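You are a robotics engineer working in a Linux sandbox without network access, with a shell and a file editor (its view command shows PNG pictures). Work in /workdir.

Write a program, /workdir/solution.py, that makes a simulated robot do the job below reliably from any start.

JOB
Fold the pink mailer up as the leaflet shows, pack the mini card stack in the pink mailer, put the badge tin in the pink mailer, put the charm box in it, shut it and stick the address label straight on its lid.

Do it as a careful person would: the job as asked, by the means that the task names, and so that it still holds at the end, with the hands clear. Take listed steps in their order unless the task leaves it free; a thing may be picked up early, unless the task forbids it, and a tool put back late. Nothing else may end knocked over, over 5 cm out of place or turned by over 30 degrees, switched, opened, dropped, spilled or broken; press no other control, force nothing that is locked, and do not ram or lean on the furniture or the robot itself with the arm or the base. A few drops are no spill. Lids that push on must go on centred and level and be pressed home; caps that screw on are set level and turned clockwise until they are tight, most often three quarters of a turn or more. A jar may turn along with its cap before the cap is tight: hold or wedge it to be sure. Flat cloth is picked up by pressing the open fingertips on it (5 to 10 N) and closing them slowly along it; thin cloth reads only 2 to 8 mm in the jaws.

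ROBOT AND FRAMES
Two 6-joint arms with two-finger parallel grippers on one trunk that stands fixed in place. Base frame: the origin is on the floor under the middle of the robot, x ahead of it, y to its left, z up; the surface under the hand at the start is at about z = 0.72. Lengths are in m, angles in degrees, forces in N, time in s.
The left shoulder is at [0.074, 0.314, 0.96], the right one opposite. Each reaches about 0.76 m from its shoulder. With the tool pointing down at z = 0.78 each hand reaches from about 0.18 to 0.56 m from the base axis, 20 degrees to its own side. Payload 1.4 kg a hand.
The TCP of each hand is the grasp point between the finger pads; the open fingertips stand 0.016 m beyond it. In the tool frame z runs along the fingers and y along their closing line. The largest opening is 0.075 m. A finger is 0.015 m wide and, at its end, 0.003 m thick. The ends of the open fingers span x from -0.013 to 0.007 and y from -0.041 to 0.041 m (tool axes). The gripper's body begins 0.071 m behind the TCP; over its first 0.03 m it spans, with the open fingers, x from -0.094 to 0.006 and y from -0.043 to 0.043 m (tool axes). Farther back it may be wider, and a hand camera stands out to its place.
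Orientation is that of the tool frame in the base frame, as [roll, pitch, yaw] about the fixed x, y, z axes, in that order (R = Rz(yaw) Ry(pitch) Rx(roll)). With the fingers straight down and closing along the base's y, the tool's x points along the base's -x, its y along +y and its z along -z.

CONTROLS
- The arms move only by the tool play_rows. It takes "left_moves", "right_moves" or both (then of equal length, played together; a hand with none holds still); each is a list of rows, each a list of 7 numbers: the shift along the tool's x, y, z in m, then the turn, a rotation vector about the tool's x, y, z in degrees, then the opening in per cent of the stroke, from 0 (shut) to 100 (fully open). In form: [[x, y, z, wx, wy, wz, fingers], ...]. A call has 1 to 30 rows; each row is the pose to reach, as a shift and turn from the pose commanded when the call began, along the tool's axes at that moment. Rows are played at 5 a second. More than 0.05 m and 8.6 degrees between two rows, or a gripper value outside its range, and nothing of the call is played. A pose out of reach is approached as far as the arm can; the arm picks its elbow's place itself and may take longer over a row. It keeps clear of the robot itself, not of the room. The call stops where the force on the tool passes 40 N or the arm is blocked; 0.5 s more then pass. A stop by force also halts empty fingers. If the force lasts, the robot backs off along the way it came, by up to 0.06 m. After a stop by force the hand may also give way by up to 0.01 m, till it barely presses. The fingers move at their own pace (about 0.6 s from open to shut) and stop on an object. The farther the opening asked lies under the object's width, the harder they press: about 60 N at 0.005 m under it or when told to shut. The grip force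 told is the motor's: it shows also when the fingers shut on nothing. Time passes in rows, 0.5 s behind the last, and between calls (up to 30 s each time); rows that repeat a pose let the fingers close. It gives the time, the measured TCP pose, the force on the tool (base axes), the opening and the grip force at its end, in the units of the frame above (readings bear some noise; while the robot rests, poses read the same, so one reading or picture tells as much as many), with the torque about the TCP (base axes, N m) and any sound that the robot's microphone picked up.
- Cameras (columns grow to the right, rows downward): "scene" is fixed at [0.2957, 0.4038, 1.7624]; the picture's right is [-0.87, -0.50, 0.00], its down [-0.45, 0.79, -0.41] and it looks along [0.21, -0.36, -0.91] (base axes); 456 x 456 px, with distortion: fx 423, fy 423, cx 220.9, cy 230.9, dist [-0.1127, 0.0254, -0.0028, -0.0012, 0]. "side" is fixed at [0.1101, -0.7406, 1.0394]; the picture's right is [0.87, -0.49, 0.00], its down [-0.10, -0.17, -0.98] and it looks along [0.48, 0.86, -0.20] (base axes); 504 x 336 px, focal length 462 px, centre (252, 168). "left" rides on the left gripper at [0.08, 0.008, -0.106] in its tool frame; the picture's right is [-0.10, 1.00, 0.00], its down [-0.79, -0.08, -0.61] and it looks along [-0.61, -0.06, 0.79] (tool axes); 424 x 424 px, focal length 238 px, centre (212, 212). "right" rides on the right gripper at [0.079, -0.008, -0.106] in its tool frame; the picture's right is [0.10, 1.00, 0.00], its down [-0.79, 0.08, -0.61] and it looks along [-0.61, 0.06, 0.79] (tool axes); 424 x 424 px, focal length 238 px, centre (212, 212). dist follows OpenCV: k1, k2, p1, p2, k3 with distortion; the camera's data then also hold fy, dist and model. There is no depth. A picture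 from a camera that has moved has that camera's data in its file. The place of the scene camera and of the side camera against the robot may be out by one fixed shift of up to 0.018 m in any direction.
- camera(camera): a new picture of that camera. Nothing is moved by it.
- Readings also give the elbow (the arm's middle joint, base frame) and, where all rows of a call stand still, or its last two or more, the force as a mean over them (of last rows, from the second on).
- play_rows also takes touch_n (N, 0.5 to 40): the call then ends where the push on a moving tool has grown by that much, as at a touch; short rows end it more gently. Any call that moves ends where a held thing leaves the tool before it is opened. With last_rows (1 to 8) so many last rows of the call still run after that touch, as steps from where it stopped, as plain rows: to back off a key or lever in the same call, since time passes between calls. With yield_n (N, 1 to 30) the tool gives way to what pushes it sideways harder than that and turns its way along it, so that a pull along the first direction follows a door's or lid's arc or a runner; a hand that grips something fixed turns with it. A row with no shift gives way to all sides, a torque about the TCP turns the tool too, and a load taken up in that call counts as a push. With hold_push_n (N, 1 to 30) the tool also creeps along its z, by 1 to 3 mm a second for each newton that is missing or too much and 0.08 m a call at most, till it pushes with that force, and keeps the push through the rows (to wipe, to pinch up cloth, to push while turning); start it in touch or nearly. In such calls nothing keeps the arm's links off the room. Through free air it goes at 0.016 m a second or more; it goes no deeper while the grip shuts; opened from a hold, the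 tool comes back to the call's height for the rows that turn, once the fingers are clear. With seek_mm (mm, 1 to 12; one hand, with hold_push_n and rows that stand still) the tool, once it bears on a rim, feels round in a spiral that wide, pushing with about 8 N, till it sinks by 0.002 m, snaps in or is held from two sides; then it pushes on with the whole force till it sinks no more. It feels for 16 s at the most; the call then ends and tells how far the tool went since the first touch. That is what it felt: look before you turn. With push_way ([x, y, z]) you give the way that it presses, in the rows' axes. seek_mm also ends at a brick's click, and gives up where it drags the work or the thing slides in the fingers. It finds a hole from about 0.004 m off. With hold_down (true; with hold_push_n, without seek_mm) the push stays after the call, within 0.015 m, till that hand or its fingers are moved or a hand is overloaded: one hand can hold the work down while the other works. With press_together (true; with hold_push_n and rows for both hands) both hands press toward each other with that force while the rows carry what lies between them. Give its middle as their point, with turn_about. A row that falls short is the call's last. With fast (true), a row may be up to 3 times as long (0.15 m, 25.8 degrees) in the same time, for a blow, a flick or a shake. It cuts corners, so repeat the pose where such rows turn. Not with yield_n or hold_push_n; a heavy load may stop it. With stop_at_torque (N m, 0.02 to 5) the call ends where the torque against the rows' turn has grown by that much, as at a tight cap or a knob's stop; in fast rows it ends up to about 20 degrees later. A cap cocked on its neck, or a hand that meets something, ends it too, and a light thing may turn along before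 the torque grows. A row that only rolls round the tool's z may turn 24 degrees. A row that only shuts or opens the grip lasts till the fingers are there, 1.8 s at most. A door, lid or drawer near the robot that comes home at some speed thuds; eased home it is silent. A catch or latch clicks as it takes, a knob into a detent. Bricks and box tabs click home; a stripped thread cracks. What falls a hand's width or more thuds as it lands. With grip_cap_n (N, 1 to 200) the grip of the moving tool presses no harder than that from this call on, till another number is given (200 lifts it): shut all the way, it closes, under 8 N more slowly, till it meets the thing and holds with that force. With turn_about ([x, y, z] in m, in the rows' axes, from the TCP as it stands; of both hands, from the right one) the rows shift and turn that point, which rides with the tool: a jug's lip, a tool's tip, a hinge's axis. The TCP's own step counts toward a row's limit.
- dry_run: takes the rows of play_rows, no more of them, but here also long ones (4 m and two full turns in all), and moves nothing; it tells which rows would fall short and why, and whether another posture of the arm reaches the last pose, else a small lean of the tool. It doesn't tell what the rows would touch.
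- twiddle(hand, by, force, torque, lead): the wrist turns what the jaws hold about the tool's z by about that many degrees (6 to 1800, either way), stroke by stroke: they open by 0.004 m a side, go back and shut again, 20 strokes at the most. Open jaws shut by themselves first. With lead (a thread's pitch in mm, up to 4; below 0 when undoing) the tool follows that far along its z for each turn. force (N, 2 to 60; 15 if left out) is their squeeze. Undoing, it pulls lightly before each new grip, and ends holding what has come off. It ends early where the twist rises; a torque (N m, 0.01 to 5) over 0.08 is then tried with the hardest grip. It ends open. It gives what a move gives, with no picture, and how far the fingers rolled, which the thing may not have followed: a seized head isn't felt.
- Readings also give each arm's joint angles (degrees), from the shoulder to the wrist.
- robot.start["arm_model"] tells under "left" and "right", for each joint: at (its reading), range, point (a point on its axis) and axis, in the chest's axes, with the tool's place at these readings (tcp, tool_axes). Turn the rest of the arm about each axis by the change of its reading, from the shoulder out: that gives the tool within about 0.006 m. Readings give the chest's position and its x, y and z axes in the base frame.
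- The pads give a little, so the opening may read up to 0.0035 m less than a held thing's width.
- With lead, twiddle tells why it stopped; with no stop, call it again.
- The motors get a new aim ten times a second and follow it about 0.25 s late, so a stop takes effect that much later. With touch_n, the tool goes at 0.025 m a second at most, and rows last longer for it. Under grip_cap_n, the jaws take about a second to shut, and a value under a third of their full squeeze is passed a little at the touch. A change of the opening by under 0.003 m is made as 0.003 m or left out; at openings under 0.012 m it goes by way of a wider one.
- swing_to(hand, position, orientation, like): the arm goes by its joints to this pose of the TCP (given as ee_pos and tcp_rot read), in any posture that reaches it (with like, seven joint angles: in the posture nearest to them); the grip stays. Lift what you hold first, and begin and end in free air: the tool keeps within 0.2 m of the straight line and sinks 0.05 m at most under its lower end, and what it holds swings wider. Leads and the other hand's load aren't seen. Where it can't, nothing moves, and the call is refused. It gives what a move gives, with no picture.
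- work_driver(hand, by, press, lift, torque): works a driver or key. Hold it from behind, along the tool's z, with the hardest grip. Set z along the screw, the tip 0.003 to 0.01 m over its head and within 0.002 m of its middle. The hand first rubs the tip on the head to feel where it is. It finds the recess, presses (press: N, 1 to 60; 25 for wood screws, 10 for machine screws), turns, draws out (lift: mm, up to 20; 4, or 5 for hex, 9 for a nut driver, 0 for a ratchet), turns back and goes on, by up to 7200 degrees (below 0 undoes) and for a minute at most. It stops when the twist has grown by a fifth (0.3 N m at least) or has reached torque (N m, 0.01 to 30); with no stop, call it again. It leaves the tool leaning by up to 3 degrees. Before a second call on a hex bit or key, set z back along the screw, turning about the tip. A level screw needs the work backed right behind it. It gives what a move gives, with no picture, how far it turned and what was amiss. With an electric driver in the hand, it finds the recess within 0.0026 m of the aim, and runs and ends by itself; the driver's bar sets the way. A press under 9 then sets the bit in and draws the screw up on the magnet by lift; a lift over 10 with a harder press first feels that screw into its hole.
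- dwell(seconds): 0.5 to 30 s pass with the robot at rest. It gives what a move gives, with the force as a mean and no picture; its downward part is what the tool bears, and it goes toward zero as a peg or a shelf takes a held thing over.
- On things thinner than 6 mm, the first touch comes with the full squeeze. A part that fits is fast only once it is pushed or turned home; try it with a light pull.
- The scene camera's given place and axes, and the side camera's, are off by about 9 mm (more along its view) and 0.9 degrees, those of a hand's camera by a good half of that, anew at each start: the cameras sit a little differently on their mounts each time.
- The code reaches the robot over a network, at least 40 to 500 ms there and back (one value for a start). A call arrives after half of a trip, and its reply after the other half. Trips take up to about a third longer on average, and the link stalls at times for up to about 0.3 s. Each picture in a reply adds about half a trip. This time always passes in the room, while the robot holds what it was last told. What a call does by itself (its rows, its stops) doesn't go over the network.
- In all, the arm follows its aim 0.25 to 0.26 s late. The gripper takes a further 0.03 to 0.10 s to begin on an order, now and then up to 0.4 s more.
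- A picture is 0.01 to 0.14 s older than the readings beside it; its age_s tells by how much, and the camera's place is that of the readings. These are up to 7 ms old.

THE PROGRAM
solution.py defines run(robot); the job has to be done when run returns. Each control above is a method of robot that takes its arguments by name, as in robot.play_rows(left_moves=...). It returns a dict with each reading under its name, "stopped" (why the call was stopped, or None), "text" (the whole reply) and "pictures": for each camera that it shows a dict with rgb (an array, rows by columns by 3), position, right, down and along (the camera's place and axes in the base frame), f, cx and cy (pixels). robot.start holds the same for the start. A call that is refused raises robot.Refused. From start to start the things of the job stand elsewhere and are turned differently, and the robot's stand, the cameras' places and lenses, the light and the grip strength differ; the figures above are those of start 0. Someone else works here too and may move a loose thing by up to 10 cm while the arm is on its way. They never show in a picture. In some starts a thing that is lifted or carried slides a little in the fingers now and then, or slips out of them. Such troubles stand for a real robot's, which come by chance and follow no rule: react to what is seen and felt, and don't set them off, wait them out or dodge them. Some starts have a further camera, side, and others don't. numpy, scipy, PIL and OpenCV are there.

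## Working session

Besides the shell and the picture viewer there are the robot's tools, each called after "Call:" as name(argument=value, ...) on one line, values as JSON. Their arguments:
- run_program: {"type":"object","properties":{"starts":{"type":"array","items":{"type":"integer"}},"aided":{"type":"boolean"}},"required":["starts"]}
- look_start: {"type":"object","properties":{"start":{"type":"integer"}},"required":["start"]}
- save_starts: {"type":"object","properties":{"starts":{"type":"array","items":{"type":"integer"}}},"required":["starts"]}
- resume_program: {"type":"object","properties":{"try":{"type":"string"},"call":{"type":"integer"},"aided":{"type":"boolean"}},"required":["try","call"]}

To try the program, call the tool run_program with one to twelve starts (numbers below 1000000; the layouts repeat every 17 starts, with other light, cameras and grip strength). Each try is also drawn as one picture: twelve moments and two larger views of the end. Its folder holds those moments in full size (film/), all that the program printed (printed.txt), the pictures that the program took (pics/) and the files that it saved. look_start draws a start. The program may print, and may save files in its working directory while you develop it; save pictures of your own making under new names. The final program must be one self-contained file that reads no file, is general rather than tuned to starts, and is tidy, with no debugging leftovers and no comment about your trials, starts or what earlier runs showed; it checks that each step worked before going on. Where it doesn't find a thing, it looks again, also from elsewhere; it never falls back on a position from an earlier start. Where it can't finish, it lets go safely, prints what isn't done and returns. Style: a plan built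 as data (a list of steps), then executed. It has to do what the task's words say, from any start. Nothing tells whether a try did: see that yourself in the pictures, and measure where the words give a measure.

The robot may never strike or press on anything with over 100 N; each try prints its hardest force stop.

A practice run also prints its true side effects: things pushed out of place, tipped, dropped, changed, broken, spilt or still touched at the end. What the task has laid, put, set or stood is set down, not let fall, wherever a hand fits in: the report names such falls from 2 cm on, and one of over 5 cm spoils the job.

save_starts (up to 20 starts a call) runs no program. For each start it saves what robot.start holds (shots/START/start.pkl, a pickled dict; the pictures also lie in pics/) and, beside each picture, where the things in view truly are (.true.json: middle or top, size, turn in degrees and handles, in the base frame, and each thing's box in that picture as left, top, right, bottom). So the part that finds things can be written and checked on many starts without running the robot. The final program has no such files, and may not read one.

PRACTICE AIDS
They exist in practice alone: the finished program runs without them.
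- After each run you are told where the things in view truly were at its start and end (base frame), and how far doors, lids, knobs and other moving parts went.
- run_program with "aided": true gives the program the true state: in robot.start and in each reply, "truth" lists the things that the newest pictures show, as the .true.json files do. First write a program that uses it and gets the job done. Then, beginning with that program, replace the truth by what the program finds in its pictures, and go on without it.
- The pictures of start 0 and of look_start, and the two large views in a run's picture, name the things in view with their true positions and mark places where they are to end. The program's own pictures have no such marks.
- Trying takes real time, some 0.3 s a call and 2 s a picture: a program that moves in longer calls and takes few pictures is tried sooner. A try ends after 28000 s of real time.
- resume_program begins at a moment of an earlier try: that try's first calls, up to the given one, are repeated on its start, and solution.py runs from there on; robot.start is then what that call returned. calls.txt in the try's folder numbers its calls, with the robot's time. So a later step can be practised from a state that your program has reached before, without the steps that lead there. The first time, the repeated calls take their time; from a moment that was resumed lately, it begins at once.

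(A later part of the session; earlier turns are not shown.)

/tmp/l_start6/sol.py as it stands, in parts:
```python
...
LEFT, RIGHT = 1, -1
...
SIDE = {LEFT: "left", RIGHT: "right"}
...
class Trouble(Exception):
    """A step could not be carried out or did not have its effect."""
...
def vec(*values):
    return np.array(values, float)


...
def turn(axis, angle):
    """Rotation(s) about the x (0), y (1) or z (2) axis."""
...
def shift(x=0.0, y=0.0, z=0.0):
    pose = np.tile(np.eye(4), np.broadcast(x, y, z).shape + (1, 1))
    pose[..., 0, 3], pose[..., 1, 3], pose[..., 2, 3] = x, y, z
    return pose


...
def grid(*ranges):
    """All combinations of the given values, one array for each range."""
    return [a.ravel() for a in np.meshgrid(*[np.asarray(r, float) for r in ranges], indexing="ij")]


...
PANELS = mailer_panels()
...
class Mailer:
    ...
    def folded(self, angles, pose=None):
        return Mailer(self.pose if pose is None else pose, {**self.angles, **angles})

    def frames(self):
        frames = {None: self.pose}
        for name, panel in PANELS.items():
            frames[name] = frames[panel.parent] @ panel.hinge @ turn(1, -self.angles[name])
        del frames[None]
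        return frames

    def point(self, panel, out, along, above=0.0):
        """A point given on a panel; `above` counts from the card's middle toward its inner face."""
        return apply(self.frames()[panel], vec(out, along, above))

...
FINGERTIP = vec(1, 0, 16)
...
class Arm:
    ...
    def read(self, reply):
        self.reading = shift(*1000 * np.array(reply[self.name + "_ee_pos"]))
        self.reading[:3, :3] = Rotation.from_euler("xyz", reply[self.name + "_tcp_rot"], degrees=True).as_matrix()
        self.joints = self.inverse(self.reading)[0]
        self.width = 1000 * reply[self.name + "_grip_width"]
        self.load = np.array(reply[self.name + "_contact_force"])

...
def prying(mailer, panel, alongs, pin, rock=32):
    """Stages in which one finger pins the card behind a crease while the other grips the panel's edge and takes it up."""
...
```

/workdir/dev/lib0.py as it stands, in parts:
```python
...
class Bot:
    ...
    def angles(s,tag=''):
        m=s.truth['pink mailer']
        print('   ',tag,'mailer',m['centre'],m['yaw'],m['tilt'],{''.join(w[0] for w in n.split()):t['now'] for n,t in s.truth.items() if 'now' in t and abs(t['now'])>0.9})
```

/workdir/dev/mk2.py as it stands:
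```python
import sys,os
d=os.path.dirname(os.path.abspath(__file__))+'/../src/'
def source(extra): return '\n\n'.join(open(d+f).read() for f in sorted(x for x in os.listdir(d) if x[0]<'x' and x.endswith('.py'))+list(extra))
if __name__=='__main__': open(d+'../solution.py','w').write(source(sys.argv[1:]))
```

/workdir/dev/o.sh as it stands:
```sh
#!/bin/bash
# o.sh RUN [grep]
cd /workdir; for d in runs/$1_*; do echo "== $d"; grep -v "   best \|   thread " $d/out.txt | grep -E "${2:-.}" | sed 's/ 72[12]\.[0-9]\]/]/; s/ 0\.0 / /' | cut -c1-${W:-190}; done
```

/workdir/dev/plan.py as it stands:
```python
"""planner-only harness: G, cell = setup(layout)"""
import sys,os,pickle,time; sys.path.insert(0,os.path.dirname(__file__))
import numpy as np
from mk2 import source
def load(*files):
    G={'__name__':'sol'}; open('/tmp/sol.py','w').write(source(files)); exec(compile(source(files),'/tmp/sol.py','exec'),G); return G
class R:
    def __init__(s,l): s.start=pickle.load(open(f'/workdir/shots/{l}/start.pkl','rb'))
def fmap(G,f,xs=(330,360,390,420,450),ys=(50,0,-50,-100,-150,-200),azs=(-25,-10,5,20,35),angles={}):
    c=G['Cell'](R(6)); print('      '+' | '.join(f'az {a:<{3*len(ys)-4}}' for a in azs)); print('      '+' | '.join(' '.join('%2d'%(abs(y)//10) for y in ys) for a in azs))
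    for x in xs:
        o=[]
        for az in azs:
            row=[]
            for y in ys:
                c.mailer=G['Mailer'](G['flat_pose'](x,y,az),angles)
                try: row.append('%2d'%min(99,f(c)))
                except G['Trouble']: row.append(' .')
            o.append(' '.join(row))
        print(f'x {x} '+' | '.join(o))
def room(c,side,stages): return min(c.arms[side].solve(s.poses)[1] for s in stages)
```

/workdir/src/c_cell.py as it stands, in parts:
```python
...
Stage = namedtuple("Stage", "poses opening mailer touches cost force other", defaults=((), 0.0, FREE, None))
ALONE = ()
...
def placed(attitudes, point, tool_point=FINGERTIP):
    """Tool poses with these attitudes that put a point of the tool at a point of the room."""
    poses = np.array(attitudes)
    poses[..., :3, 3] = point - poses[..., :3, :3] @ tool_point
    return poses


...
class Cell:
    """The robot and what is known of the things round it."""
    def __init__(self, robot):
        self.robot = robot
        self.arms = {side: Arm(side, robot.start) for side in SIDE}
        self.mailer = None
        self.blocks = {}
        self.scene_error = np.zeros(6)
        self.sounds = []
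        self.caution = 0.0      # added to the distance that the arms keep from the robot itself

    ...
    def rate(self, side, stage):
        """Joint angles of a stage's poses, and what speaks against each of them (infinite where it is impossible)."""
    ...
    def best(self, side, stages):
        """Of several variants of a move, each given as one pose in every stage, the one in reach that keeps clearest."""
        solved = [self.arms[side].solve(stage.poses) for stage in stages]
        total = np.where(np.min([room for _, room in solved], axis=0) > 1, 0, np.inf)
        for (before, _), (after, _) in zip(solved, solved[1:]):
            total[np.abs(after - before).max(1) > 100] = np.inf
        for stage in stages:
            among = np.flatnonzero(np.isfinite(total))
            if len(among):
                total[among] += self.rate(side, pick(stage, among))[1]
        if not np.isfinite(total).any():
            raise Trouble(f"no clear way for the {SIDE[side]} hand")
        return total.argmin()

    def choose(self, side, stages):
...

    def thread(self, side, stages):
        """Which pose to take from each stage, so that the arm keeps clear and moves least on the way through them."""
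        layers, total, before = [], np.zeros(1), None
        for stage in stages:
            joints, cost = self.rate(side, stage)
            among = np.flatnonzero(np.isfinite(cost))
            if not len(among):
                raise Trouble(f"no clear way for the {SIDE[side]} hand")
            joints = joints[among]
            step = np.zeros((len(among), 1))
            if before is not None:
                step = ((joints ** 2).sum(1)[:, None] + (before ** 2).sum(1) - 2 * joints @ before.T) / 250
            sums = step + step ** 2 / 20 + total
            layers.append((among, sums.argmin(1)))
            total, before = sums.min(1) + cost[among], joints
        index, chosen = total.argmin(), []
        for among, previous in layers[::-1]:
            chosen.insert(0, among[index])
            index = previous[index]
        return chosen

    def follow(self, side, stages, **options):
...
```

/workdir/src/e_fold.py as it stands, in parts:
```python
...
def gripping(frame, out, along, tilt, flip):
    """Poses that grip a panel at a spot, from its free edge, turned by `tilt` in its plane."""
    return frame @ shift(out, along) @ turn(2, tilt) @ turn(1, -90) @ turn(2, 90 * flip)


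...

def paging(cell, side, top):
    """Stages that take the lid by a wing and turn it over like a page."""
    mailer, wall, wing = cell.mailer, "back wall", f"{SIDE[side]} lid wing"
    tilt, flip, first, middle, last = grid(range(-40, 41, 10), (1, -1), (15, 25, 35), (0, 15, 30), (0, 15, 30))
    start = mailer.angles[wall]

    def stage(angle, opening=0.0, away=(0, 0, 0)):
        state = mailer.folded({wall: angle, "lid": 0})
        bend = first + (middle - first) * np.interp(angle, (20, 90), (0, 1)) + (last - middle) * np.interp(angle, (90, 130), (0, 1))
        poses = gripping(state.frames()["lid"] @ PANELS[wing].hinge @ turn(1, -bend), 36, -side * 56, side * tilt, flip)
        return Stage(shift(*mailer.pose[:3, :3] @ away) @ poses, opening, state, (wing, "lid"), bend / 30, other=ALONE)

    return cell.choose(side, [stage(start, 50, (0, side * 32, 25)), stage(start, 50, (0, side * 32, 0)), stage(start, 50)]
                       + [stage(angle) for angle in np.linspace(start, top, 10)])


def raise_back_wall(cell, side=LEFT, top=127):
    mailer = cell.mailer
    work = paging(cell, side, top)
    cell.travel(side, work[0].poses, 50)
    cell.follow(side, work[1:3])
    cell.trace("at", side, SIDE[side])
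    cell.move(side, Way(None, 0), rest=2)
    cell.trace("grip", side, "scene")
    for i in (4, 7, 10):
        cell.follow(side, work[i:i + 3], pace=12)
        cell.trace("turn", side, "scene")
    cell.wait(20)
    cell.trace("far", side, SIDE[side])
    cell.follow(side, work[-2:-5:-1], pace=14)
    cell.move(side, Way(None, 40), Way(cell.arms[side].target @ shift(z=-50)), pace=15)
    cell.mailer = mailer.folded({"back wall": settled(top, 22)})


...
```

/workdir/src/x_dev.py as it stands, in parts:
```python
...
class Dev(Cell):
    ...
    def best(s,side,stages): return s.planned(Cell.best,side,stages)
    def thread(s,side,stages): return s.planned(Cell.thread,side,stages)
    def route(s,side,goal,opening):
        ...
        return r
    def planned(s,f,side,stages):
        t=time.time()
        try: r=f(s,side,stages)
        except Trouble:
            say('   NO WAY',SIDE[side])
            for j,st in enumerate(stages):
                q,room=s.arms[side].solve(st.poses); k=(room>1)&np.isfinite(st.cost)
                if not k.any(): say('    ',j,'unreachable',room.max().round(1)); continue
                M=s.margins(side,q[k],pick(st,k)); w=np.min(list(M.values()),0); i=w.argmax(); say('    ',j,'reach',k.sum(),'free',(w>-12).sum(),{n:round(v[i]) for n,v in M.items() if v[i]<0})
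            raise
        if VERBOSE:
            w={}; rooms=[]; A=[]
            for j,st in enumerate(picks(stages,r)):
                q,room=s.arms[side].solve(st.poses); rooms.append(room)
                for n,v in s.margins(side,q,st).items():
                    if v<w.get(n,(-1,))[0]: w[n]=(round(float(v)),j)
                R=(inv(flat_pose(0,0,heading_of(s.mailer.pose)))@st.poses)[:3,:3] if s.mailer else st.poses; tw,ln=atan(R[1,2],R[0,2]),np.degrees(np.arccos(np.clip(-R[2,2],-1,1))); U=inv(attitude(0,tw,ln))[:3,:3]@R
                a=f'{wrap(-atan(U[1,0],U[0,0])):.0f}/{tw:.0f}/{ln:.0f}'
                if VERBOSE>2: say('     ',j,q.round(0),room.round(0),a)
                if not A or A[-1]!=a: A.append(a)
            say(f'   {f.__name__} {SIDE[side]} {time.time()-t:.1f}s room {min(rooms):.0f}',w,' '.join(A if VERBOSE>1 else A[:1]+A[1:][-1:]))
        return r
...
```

```bash
cd /workdir; dev/o.sh 025 "down|slid|goal|moved" | head -30; grep -n "def main\|def run" -A12 runs/025_start6/solution.py | tail -14 | cut -c1-220
```

```text
== runs/025_start23
#4 t10 down tip[ -0.5 -29.3   3.2] err[-0.5  0.7 -1.4] F[ 0.9 -0.8  8.5] w69.9 | [379.  35. 721.] -8.0 0 
#5 t12 slid tip[ 16.4 -92.4   1.9] err[-10.6   3.9  -2.7] F[-3.1 -0.   5.3] w69.9 | [378.  -3. 721.] 0 
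#8 t18 down tip[ -4.3 -32.4   2.8] err[-4.3 -2.4 -1.8] F[-3.3 -4.  10.6] w69.9 | [379.  -5. 721.] 1.0 0 
#9 t20 slid tip[  1.5 -52.2   2. ] err[-10.7   7.1  -2.6] F[-3.9  2.3  4.8] w69.9 | [382. -11. 721.] 1.0 0 
== runs/025_start40
#4 t11 down tip[ -2.4 -32.6   1.7] err[-2.4 -2.6 -2.9] F[ 1.5 -4.6 16.3] w69.7 | [379.  35. 721.] -8.0 0 
#5 t13 slid tip[  9.9 -85.8   0.8] err[-17.1  10.5  -3.8] F[-4.1  2.3  9. ] w69.9 | [376.   2. 721.] 0 
#8 t20 down tip[ -3.  -31.8   1.4] err[-3.  -1.8 -3.2] F[ 0.1 -3.3 14.8] w69.7 | [378.  -3. 721.] 0 
#9 t22 slid tip[  0.5 -48.3   1.3] err[-13.8  12.8  -3.3] F[-2.6  3.6  8. ] w69.9 | [379.  -6. 721.] 1.0 0 
== runs/025_start6
#4 t10 down tip[ -1.  -31.2   4.3] err[-1.  -1.2 -0.3] F[ 0.3 -1.8  5.3] w69.9 | [379.  35. 721.] -8.0 0 
#5 t13 slid tip[ 20.7 -94.5   2.7] err[-6.2  1.8 -1.9] F[-1.5  1.1  3. ] w69.9 | [380.   0. 721.] 0 
#8 t19 down tip[ -1.6 -30.1   4.1] err[-1.6 -0.1 -0.5] F[-0.3 -0.9  5.7] w70.0 | [380.  -1. 721.] 0 
#9 t21 slid tip[  6.7 -60.2   2.6] err[-5.5  2.9 -2. ] F[-2.3  1.   2.6] w70.0 | [383. -13. 721.] 2.0 0 
894:def run(robot):
895-    c=Dev(robot); c.cheat()
896-    c.park(LEFT); c.park(RIGHT)
897-    for k in range(2):
898-        slide(c,RIGHT,flat_pose(385,-35,14),{6:4,23:8,40:14}.get(START,6)); c.observe("after")
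899-    start_creases(c); c.observe('creases')
900-    raise_back_wall(c,LEFT); c.observe('bw')
```

```bash
cd /workdir && python3 - <<'E'
p='src/e_fold.py'; s=open(p).read()
i=s.index('def paging'); j=s.index('def raise_back_wall')
s=s[:i]+'''def paging(mailer, side, top):
    """Stages that take the lid by a wing and turn it over like a page; the card may swivel in the fingers."""
    wall, wing = "back wall", f"{SIDE[side]} lid wing"
    tilt, bend, flip = grid(range(-50, 51, 10), range(0, 50, 8), (1, -1))
    start, ajar = mailer.angles[wall], mailer.angles[wing]

    def stage(angle, opening=0.0):
        state = mailer.folded({wall: angle, "lid": 0})
        poses = gripping(state.frames()["lid"] @ PANELS[wing].hinge @ turn(1, -bend), 28, -side * 52, side * tilt, flip)
        return Stage(poses, opening, state, (wing, "lid"), (bend / 25) ** 2 + (tilt / 50) ** 2, other=ALONE)

    taken = stage(start, 24)
    entry = placed(taken.poses, mailer.point(wing, 60, -side * 56) + vec(0, 0, max(20 - ajar, 0) / 3))
    return ([taken._replace(poses=shift(z=30) @ entry, touches=()), taken._replace(poses=entry), taken],
            [stage(angle) for angle in np.linspace(start, top, 11)])


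'''+s[j:]
s=s.replace('''    """Poses that grip a panel at a spot, from its free edge, turned by `tilt` in its plane."""
    return frame @ shift(out, along) @ turn(2, tilt) @ turn(1, -90) @ turn(2, 90 * flip)''','''    """Poses that grip a panel with the fingertips at a spot, from its free edge, turned by `tilt` in its plane."""
    return frame @ shift(out, along) @ turn(2, tilt) @ turn(1, -90) @ turn(2, 90 * flip) @ shift(*-FINGERTIP)''')
open(p,'w').write(s)
p='src/c_cell.py'; s=open(p).read()
s=s.replace('''    def thread(self, side, stages):
        """Which pose to take from each stage, so that the arm keeps clear and moves least on the way through them."""
        layers, total, before = [], np.zeros(1), None
        for stage in stages:
            joints, cost = self.rate(side, stage)
''','''    def thread(self, side, stages, alike=0):
        """Which pose to take from each stage, so that the arm keeps clear and moves least on the way through them.

        The first `alike` stages take the same variant as the one that follows them.
        """
        layers, total, before = [], np.zeros(1), None
        for stage in stages[alike:]:
            joints, cost = self.rate(side, stage)
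            if before is None:
                cost = cost + sum(self.rate(side, earlier._replace(cost=0.0))[1] for earlier in stages[:alike])
''')
s=s.replace('''        index, chosen = total.argmin(), []
''','''        index, chosen, self.effort = total.argmin(), [], total.min()
''')
s=s.replace('''            index = previous[index]
        return chosen
''','''            index = previous[index]
        return chosen[:1] * alike + chosen
''')
s=s.replace('''        return total.argmin()
''','''        self.effort = total.min()
        return total.argmin()
''')
s=s.replace('''        self.caution = 0.0 ''','''        self.effort = 0.0       # what speaks against the move that was planned last
        self.caution = 0.0 ''')
open(p,'w').write(s)
p='src/x_dev.py'; s=open(p).read()
s=s.replace("def thread(s,side,stages): return s.planned(Cell.thread,side,stages)","def thread(s,side,stages,alike=0): return s.planned(Cell.thread,side,stages,alike)").replace("def planned(s,f,side,stages):","def planned(s,f,side,stages,*a):").replace("try: r=f(s,side,stages)","try: r=f(s,side,stages,*a)").replace("room {min(rooms):.0f}'","room {min(rooms):.0f} effort {s.effort:.0f}'")
open(p,'w').write(s)
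E
cat > dev/f1.py <<'E'
from plan import *
G=load(); globals().update({k:v for k,v in G.items() if k!='__name__'})
def f(c):
    a,b=paging(c.mailer,LEFT,135); c.thread(LEFT,a+b,3); return c.effort
t=time.time(); fmap(G,f,xs=(300,330,360,390,420),azs=(-25,-10,0,10,25),angles={'left lid wing':20}); print(time.time()-t)
E
python3 dev/f1.py
```

```text
      az -25            | az -10            | az 0              | az 10             | az 25            
       5  0  5 10 15 20 |  5  0  5 10 15 20 |  5  0  5 10 15 20 |  5  0  5 10 15 20 |  5  0  5 10 15 20
x 300 40 33 29 29 28 28 | 35 34 34 30 26 24 | 99  .  .  .  .  . |  .  .  .  .  .  . |  .  .  .  .  .  .
x 330 41 33 30 29 29 29 | 33 29 29 28 26 23 | 37 99 31 27 24 22 |  .  . 67 63 61 60 |  .  .  .  .  .  .
x 360 41 35 31 30 30 30 | 32 29 28 27 25 24 | 32 32 29 27 24 22 | 99 36 28 25 22 21 |  . 42 38 35 33 32
x 390 41 37 33 32 33 56 | 32 29 28 28 25 23 | 29 28 28 26 24 21 | 38 30 27 24 21 20 | 38 31 27 24 22 21
x 420 41 38 35 59 58  . | 32 29 29 29 27 26 | 29 28 26 24 23 22 | 30 28 26 23 22 19 | 32 27 25 22 20 18
13.822961330413818
```

```bash
cd /workdir
python3 - <<'E'
p='/workdir/src/c_cell.py'; s=open(p).read()
s=s.replace("sums = step + step ** 2 / 20 + total","sums = np.where(step < 25, step + step ** 2 / 20, np.inf) + total")
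s=s.replace('''            total, before = sums.min(1) + cost[among], joints
''','''            total, before = sums.min(1) + cost[among], joints
            if not np.isfinite(total).any():
                raise Trouble(f"no smooth way for the {SIDE[side]} hand")
''')
open(p,'w').write(s)
E
cat > dev/f1.py <<'E'
from plan import *
G=load(); globals().update({k:v for k,v in G.items() if k!='__name__'})
def pr(side,panel,alongs,pin,rock):
    def f(c):
        c.best(side,[s._replace(other=ALONE) for s in prying(c.mailer,panel,alongs,pin,rock)]); return c.effort
    return f
K=dict(xs=(300,330,360,390,420),azs=(-25,-10,0,10,25))
for n,f in [('fw R',pr(RIGHT,'front wall',(-70,-50,-25,25,50,70),19,36)),('lw L',pr(LEFT,'left lid wing',(-58,),13,34)),('liw L',pr(LEFT,'left inner wall',(-25,0,25),15,34)),('riw R',pr(RIGHT,'right inner wall',(-25,0,25),15,34))]:
    print(n); fmap(G,f,**K)
E
python3 dev/f1.py
```

```text
fw R
      az -25            | az -10            | az 0              | az 10             | az 25            
       5  0  5 10 15 20 |  5  0  5 10 15 20 |  5  0  5 10 15 20 |  5  0  5 10 15 20 |  5  0  5 10 15 20
x 300  0  0  0  0  0  0 | 62 34 32 16 11  9 |  .  .  .  .  .  . | 99 17 15 12  9  9 |  3  3  3  3  3  0
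x 330  0  0  0  0  0  0 |  0  0  0  0  0  0 |  0  0  0  0  0  0 |  1  0  0  0  0  0 |  3  0  0  0  0  0
x 360  0  0  0  0  0  0 |  0  0  0  0  0  0 |  1  0  0  0  0  0 |  3  0  0  0  0  0 |  6  3  0  0  0  0
x 390  0  0  0  0  0  0 |  2  0  0  0  0  0 |  3  2  0  0  0  0 |  6  3  0  0  0  0 |  9  7  4  0  0  0
x 420  0  0  0  0  0  0 |  3  3  0  0  0  0 |  6  4  3  0  0  0 |  6  5  3  0  0  0 |  . 14  9  6  0  0
lw L
      az -25            | az -10            | az 0              | az 10             | az 25            
       5  0  5 10 15 20 |  5  0  5 10 15 20 |  5  0  5 10 15 20 |  5  0  5 10 15 20 |  5  0  5 10 15 20
x 300  5  6  9 12  .  . |  3  6  9 12  .  . |  3  6  9 12  .  . |  3  6  9 12  .  . |  1  3  7 10  .  .
x 330  6  9 12 14  .  . |  6  9 12 16  .  . |  6  9 12  .  .  . |  6  6 10  .  .  . |  3  6  9 18  .  .
x 360  6  9 12  .  .  . |  6  9 12  .  .  . |  6  9 12  .  .  . |  6  9 12  .  .  . |  6  9 12 35  .  .
x 390  9 12 12  .  .  . |  9 12 13  .  .  . |  9 12 14  .  .  . |  9 12 17  .  .  . |  9 10  .  .  .  .
x 420  9 12  .  .  .  . | 11 12  .  .  .  . | 11 12  .  .  .  . | 11 12  .  .  .  . |  9 12  .  .  .  .
liw L
      az -25            | az -10            | az 0              | az 10             | az 25            
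       5  0  5 10 15 20 |  5  0  5 10 15 20 |  5  0  5 10 15 20 |  5  0  5 10 15 20 |  5  0  5 10 15 20
x 300  0  0  0  0  0  3 |  0  0  0  0  0  6 |  0  0  0  0  3  . |  0  0  0  0 50 61 |  6  6  6  6  .  .
x 330  0  0  0  0  2  6 |  0  0  0  0  3  6 |  0  0  0  0  3  9 |  0  0  0  0  7 16 |  3  3  3  4  .  .
x 360  0  0  0  0  3  6 |  0  0  0  0  3  6 |  0  0  0  0  3  9 |  0  0  0  0  6  8 |  0  0  0  0 14  .
x 390  0  0  0  1  3  6 |  0  0  0  0  3  9 |  0  0  0  1  6  9 |  0  0  0  3  6  9 |  0  0  0  0 11  .
x 420  0  0  0  3  6  9 |  0  0  0  3  6  9 |  0  0  0  3  6 10 |  0  0  0  3  9  9 |  0  0  0  3 14  .
riw R
      az -25            | az -10            | az 0              | az 10             | az 25            
       5  0  5 10 15 20 |  5  0  5 10 15 20 |  5  0  5 10 15 20 |  5  0  5 10 15 20 |  5  0  5 10 15 20
x 300  6  6  6  6  6  6 |  0  0  0  0  0  0 |  0  0  0  0  0  0 |  0  0  0  0  0  0 |  0  0  0  0  0  0
x 330  3  3  3  3  3  3 |  0  0  0  0  0  0 |  0  0  0  0  0  0 |  0  0  0  0  0  0 |  0  0  0  0  0  0
x 360  0  0  0  0  0  0 |  0  0  0  0  0  0 |  0  0  0  0  0  0 |  0  0  0  0  0  0 |  0  0  0  0  0  0
x 390  0  0  0  0  0  0 |  0  0  0  0  0  0 |  0  0  0  0  0  0 |  0  0  0  0  0  0 |  0  0  0  0  0  0
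x 420  0  0  0  0  0  0 |  0  0  0  0  0  0 |  0  0  0  0  0  0 |  0  0  0  0  0  0 |  0  0  0  0  0  0
```

```bash
cd /workdir && wc -l src/*.py && ls dev runs | head -100
```

```text
  204 src/a_geom.py
  149 src/b_arm.py
  266 src/c_cell.py
  339 src/d_see.py
  255 src/e_fold.py
  110 src/x_dev.py
   47 src/y1.py
    7 src/y2.py
    3 src/y3.py
    9 src/y4.py
   38 src/y5.py
 1427 total
dev:
arm.py
c1.py
c2.py
c3.py
c4.py
c5.py
c6.py
c7.py
c8.py
cal.pkl
cal2.pkl
d1.py
d2.py
e1.py
e10.py
e11.py
e12.py
e13.py
e14.py
e2.py
e3.py
e4.py
e5.py
e6.py
e7.py
e8.py
e9.py
f1.py
kin.py
lib0.py
lib1.py
lib2.py
lib3.py
loc.py
loc2.py
m.sh
mk.py
mk2.py
o.sh
p1.py
p2.py
plan.py
s1.py
s2.py
s3.py
see.py
sim.py
t1.py
t2.py
t3.py
t4.py
t5.py
t6.py
t7.py
t8.py
t9.py
top.py

runs:
002_start0
003_start0
004_start0
005_start6
006_start6
007_start23
007_start40
007_start6
008_start6
009_start6
010_start6
011_start6
012_start6
013_start23
013_start6
014_start6
015_start0
015_start17
016_start0
016_start17
017_start23
017_start6
018_start0
018_start17
018_start34
018_start51
019_start0
019_start17
020_start23
021_start23
021_start40
021_start6
022_start23
022_start40
022_start57
022_start6
023_start23
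023_start40
023_start6
024_start23
```

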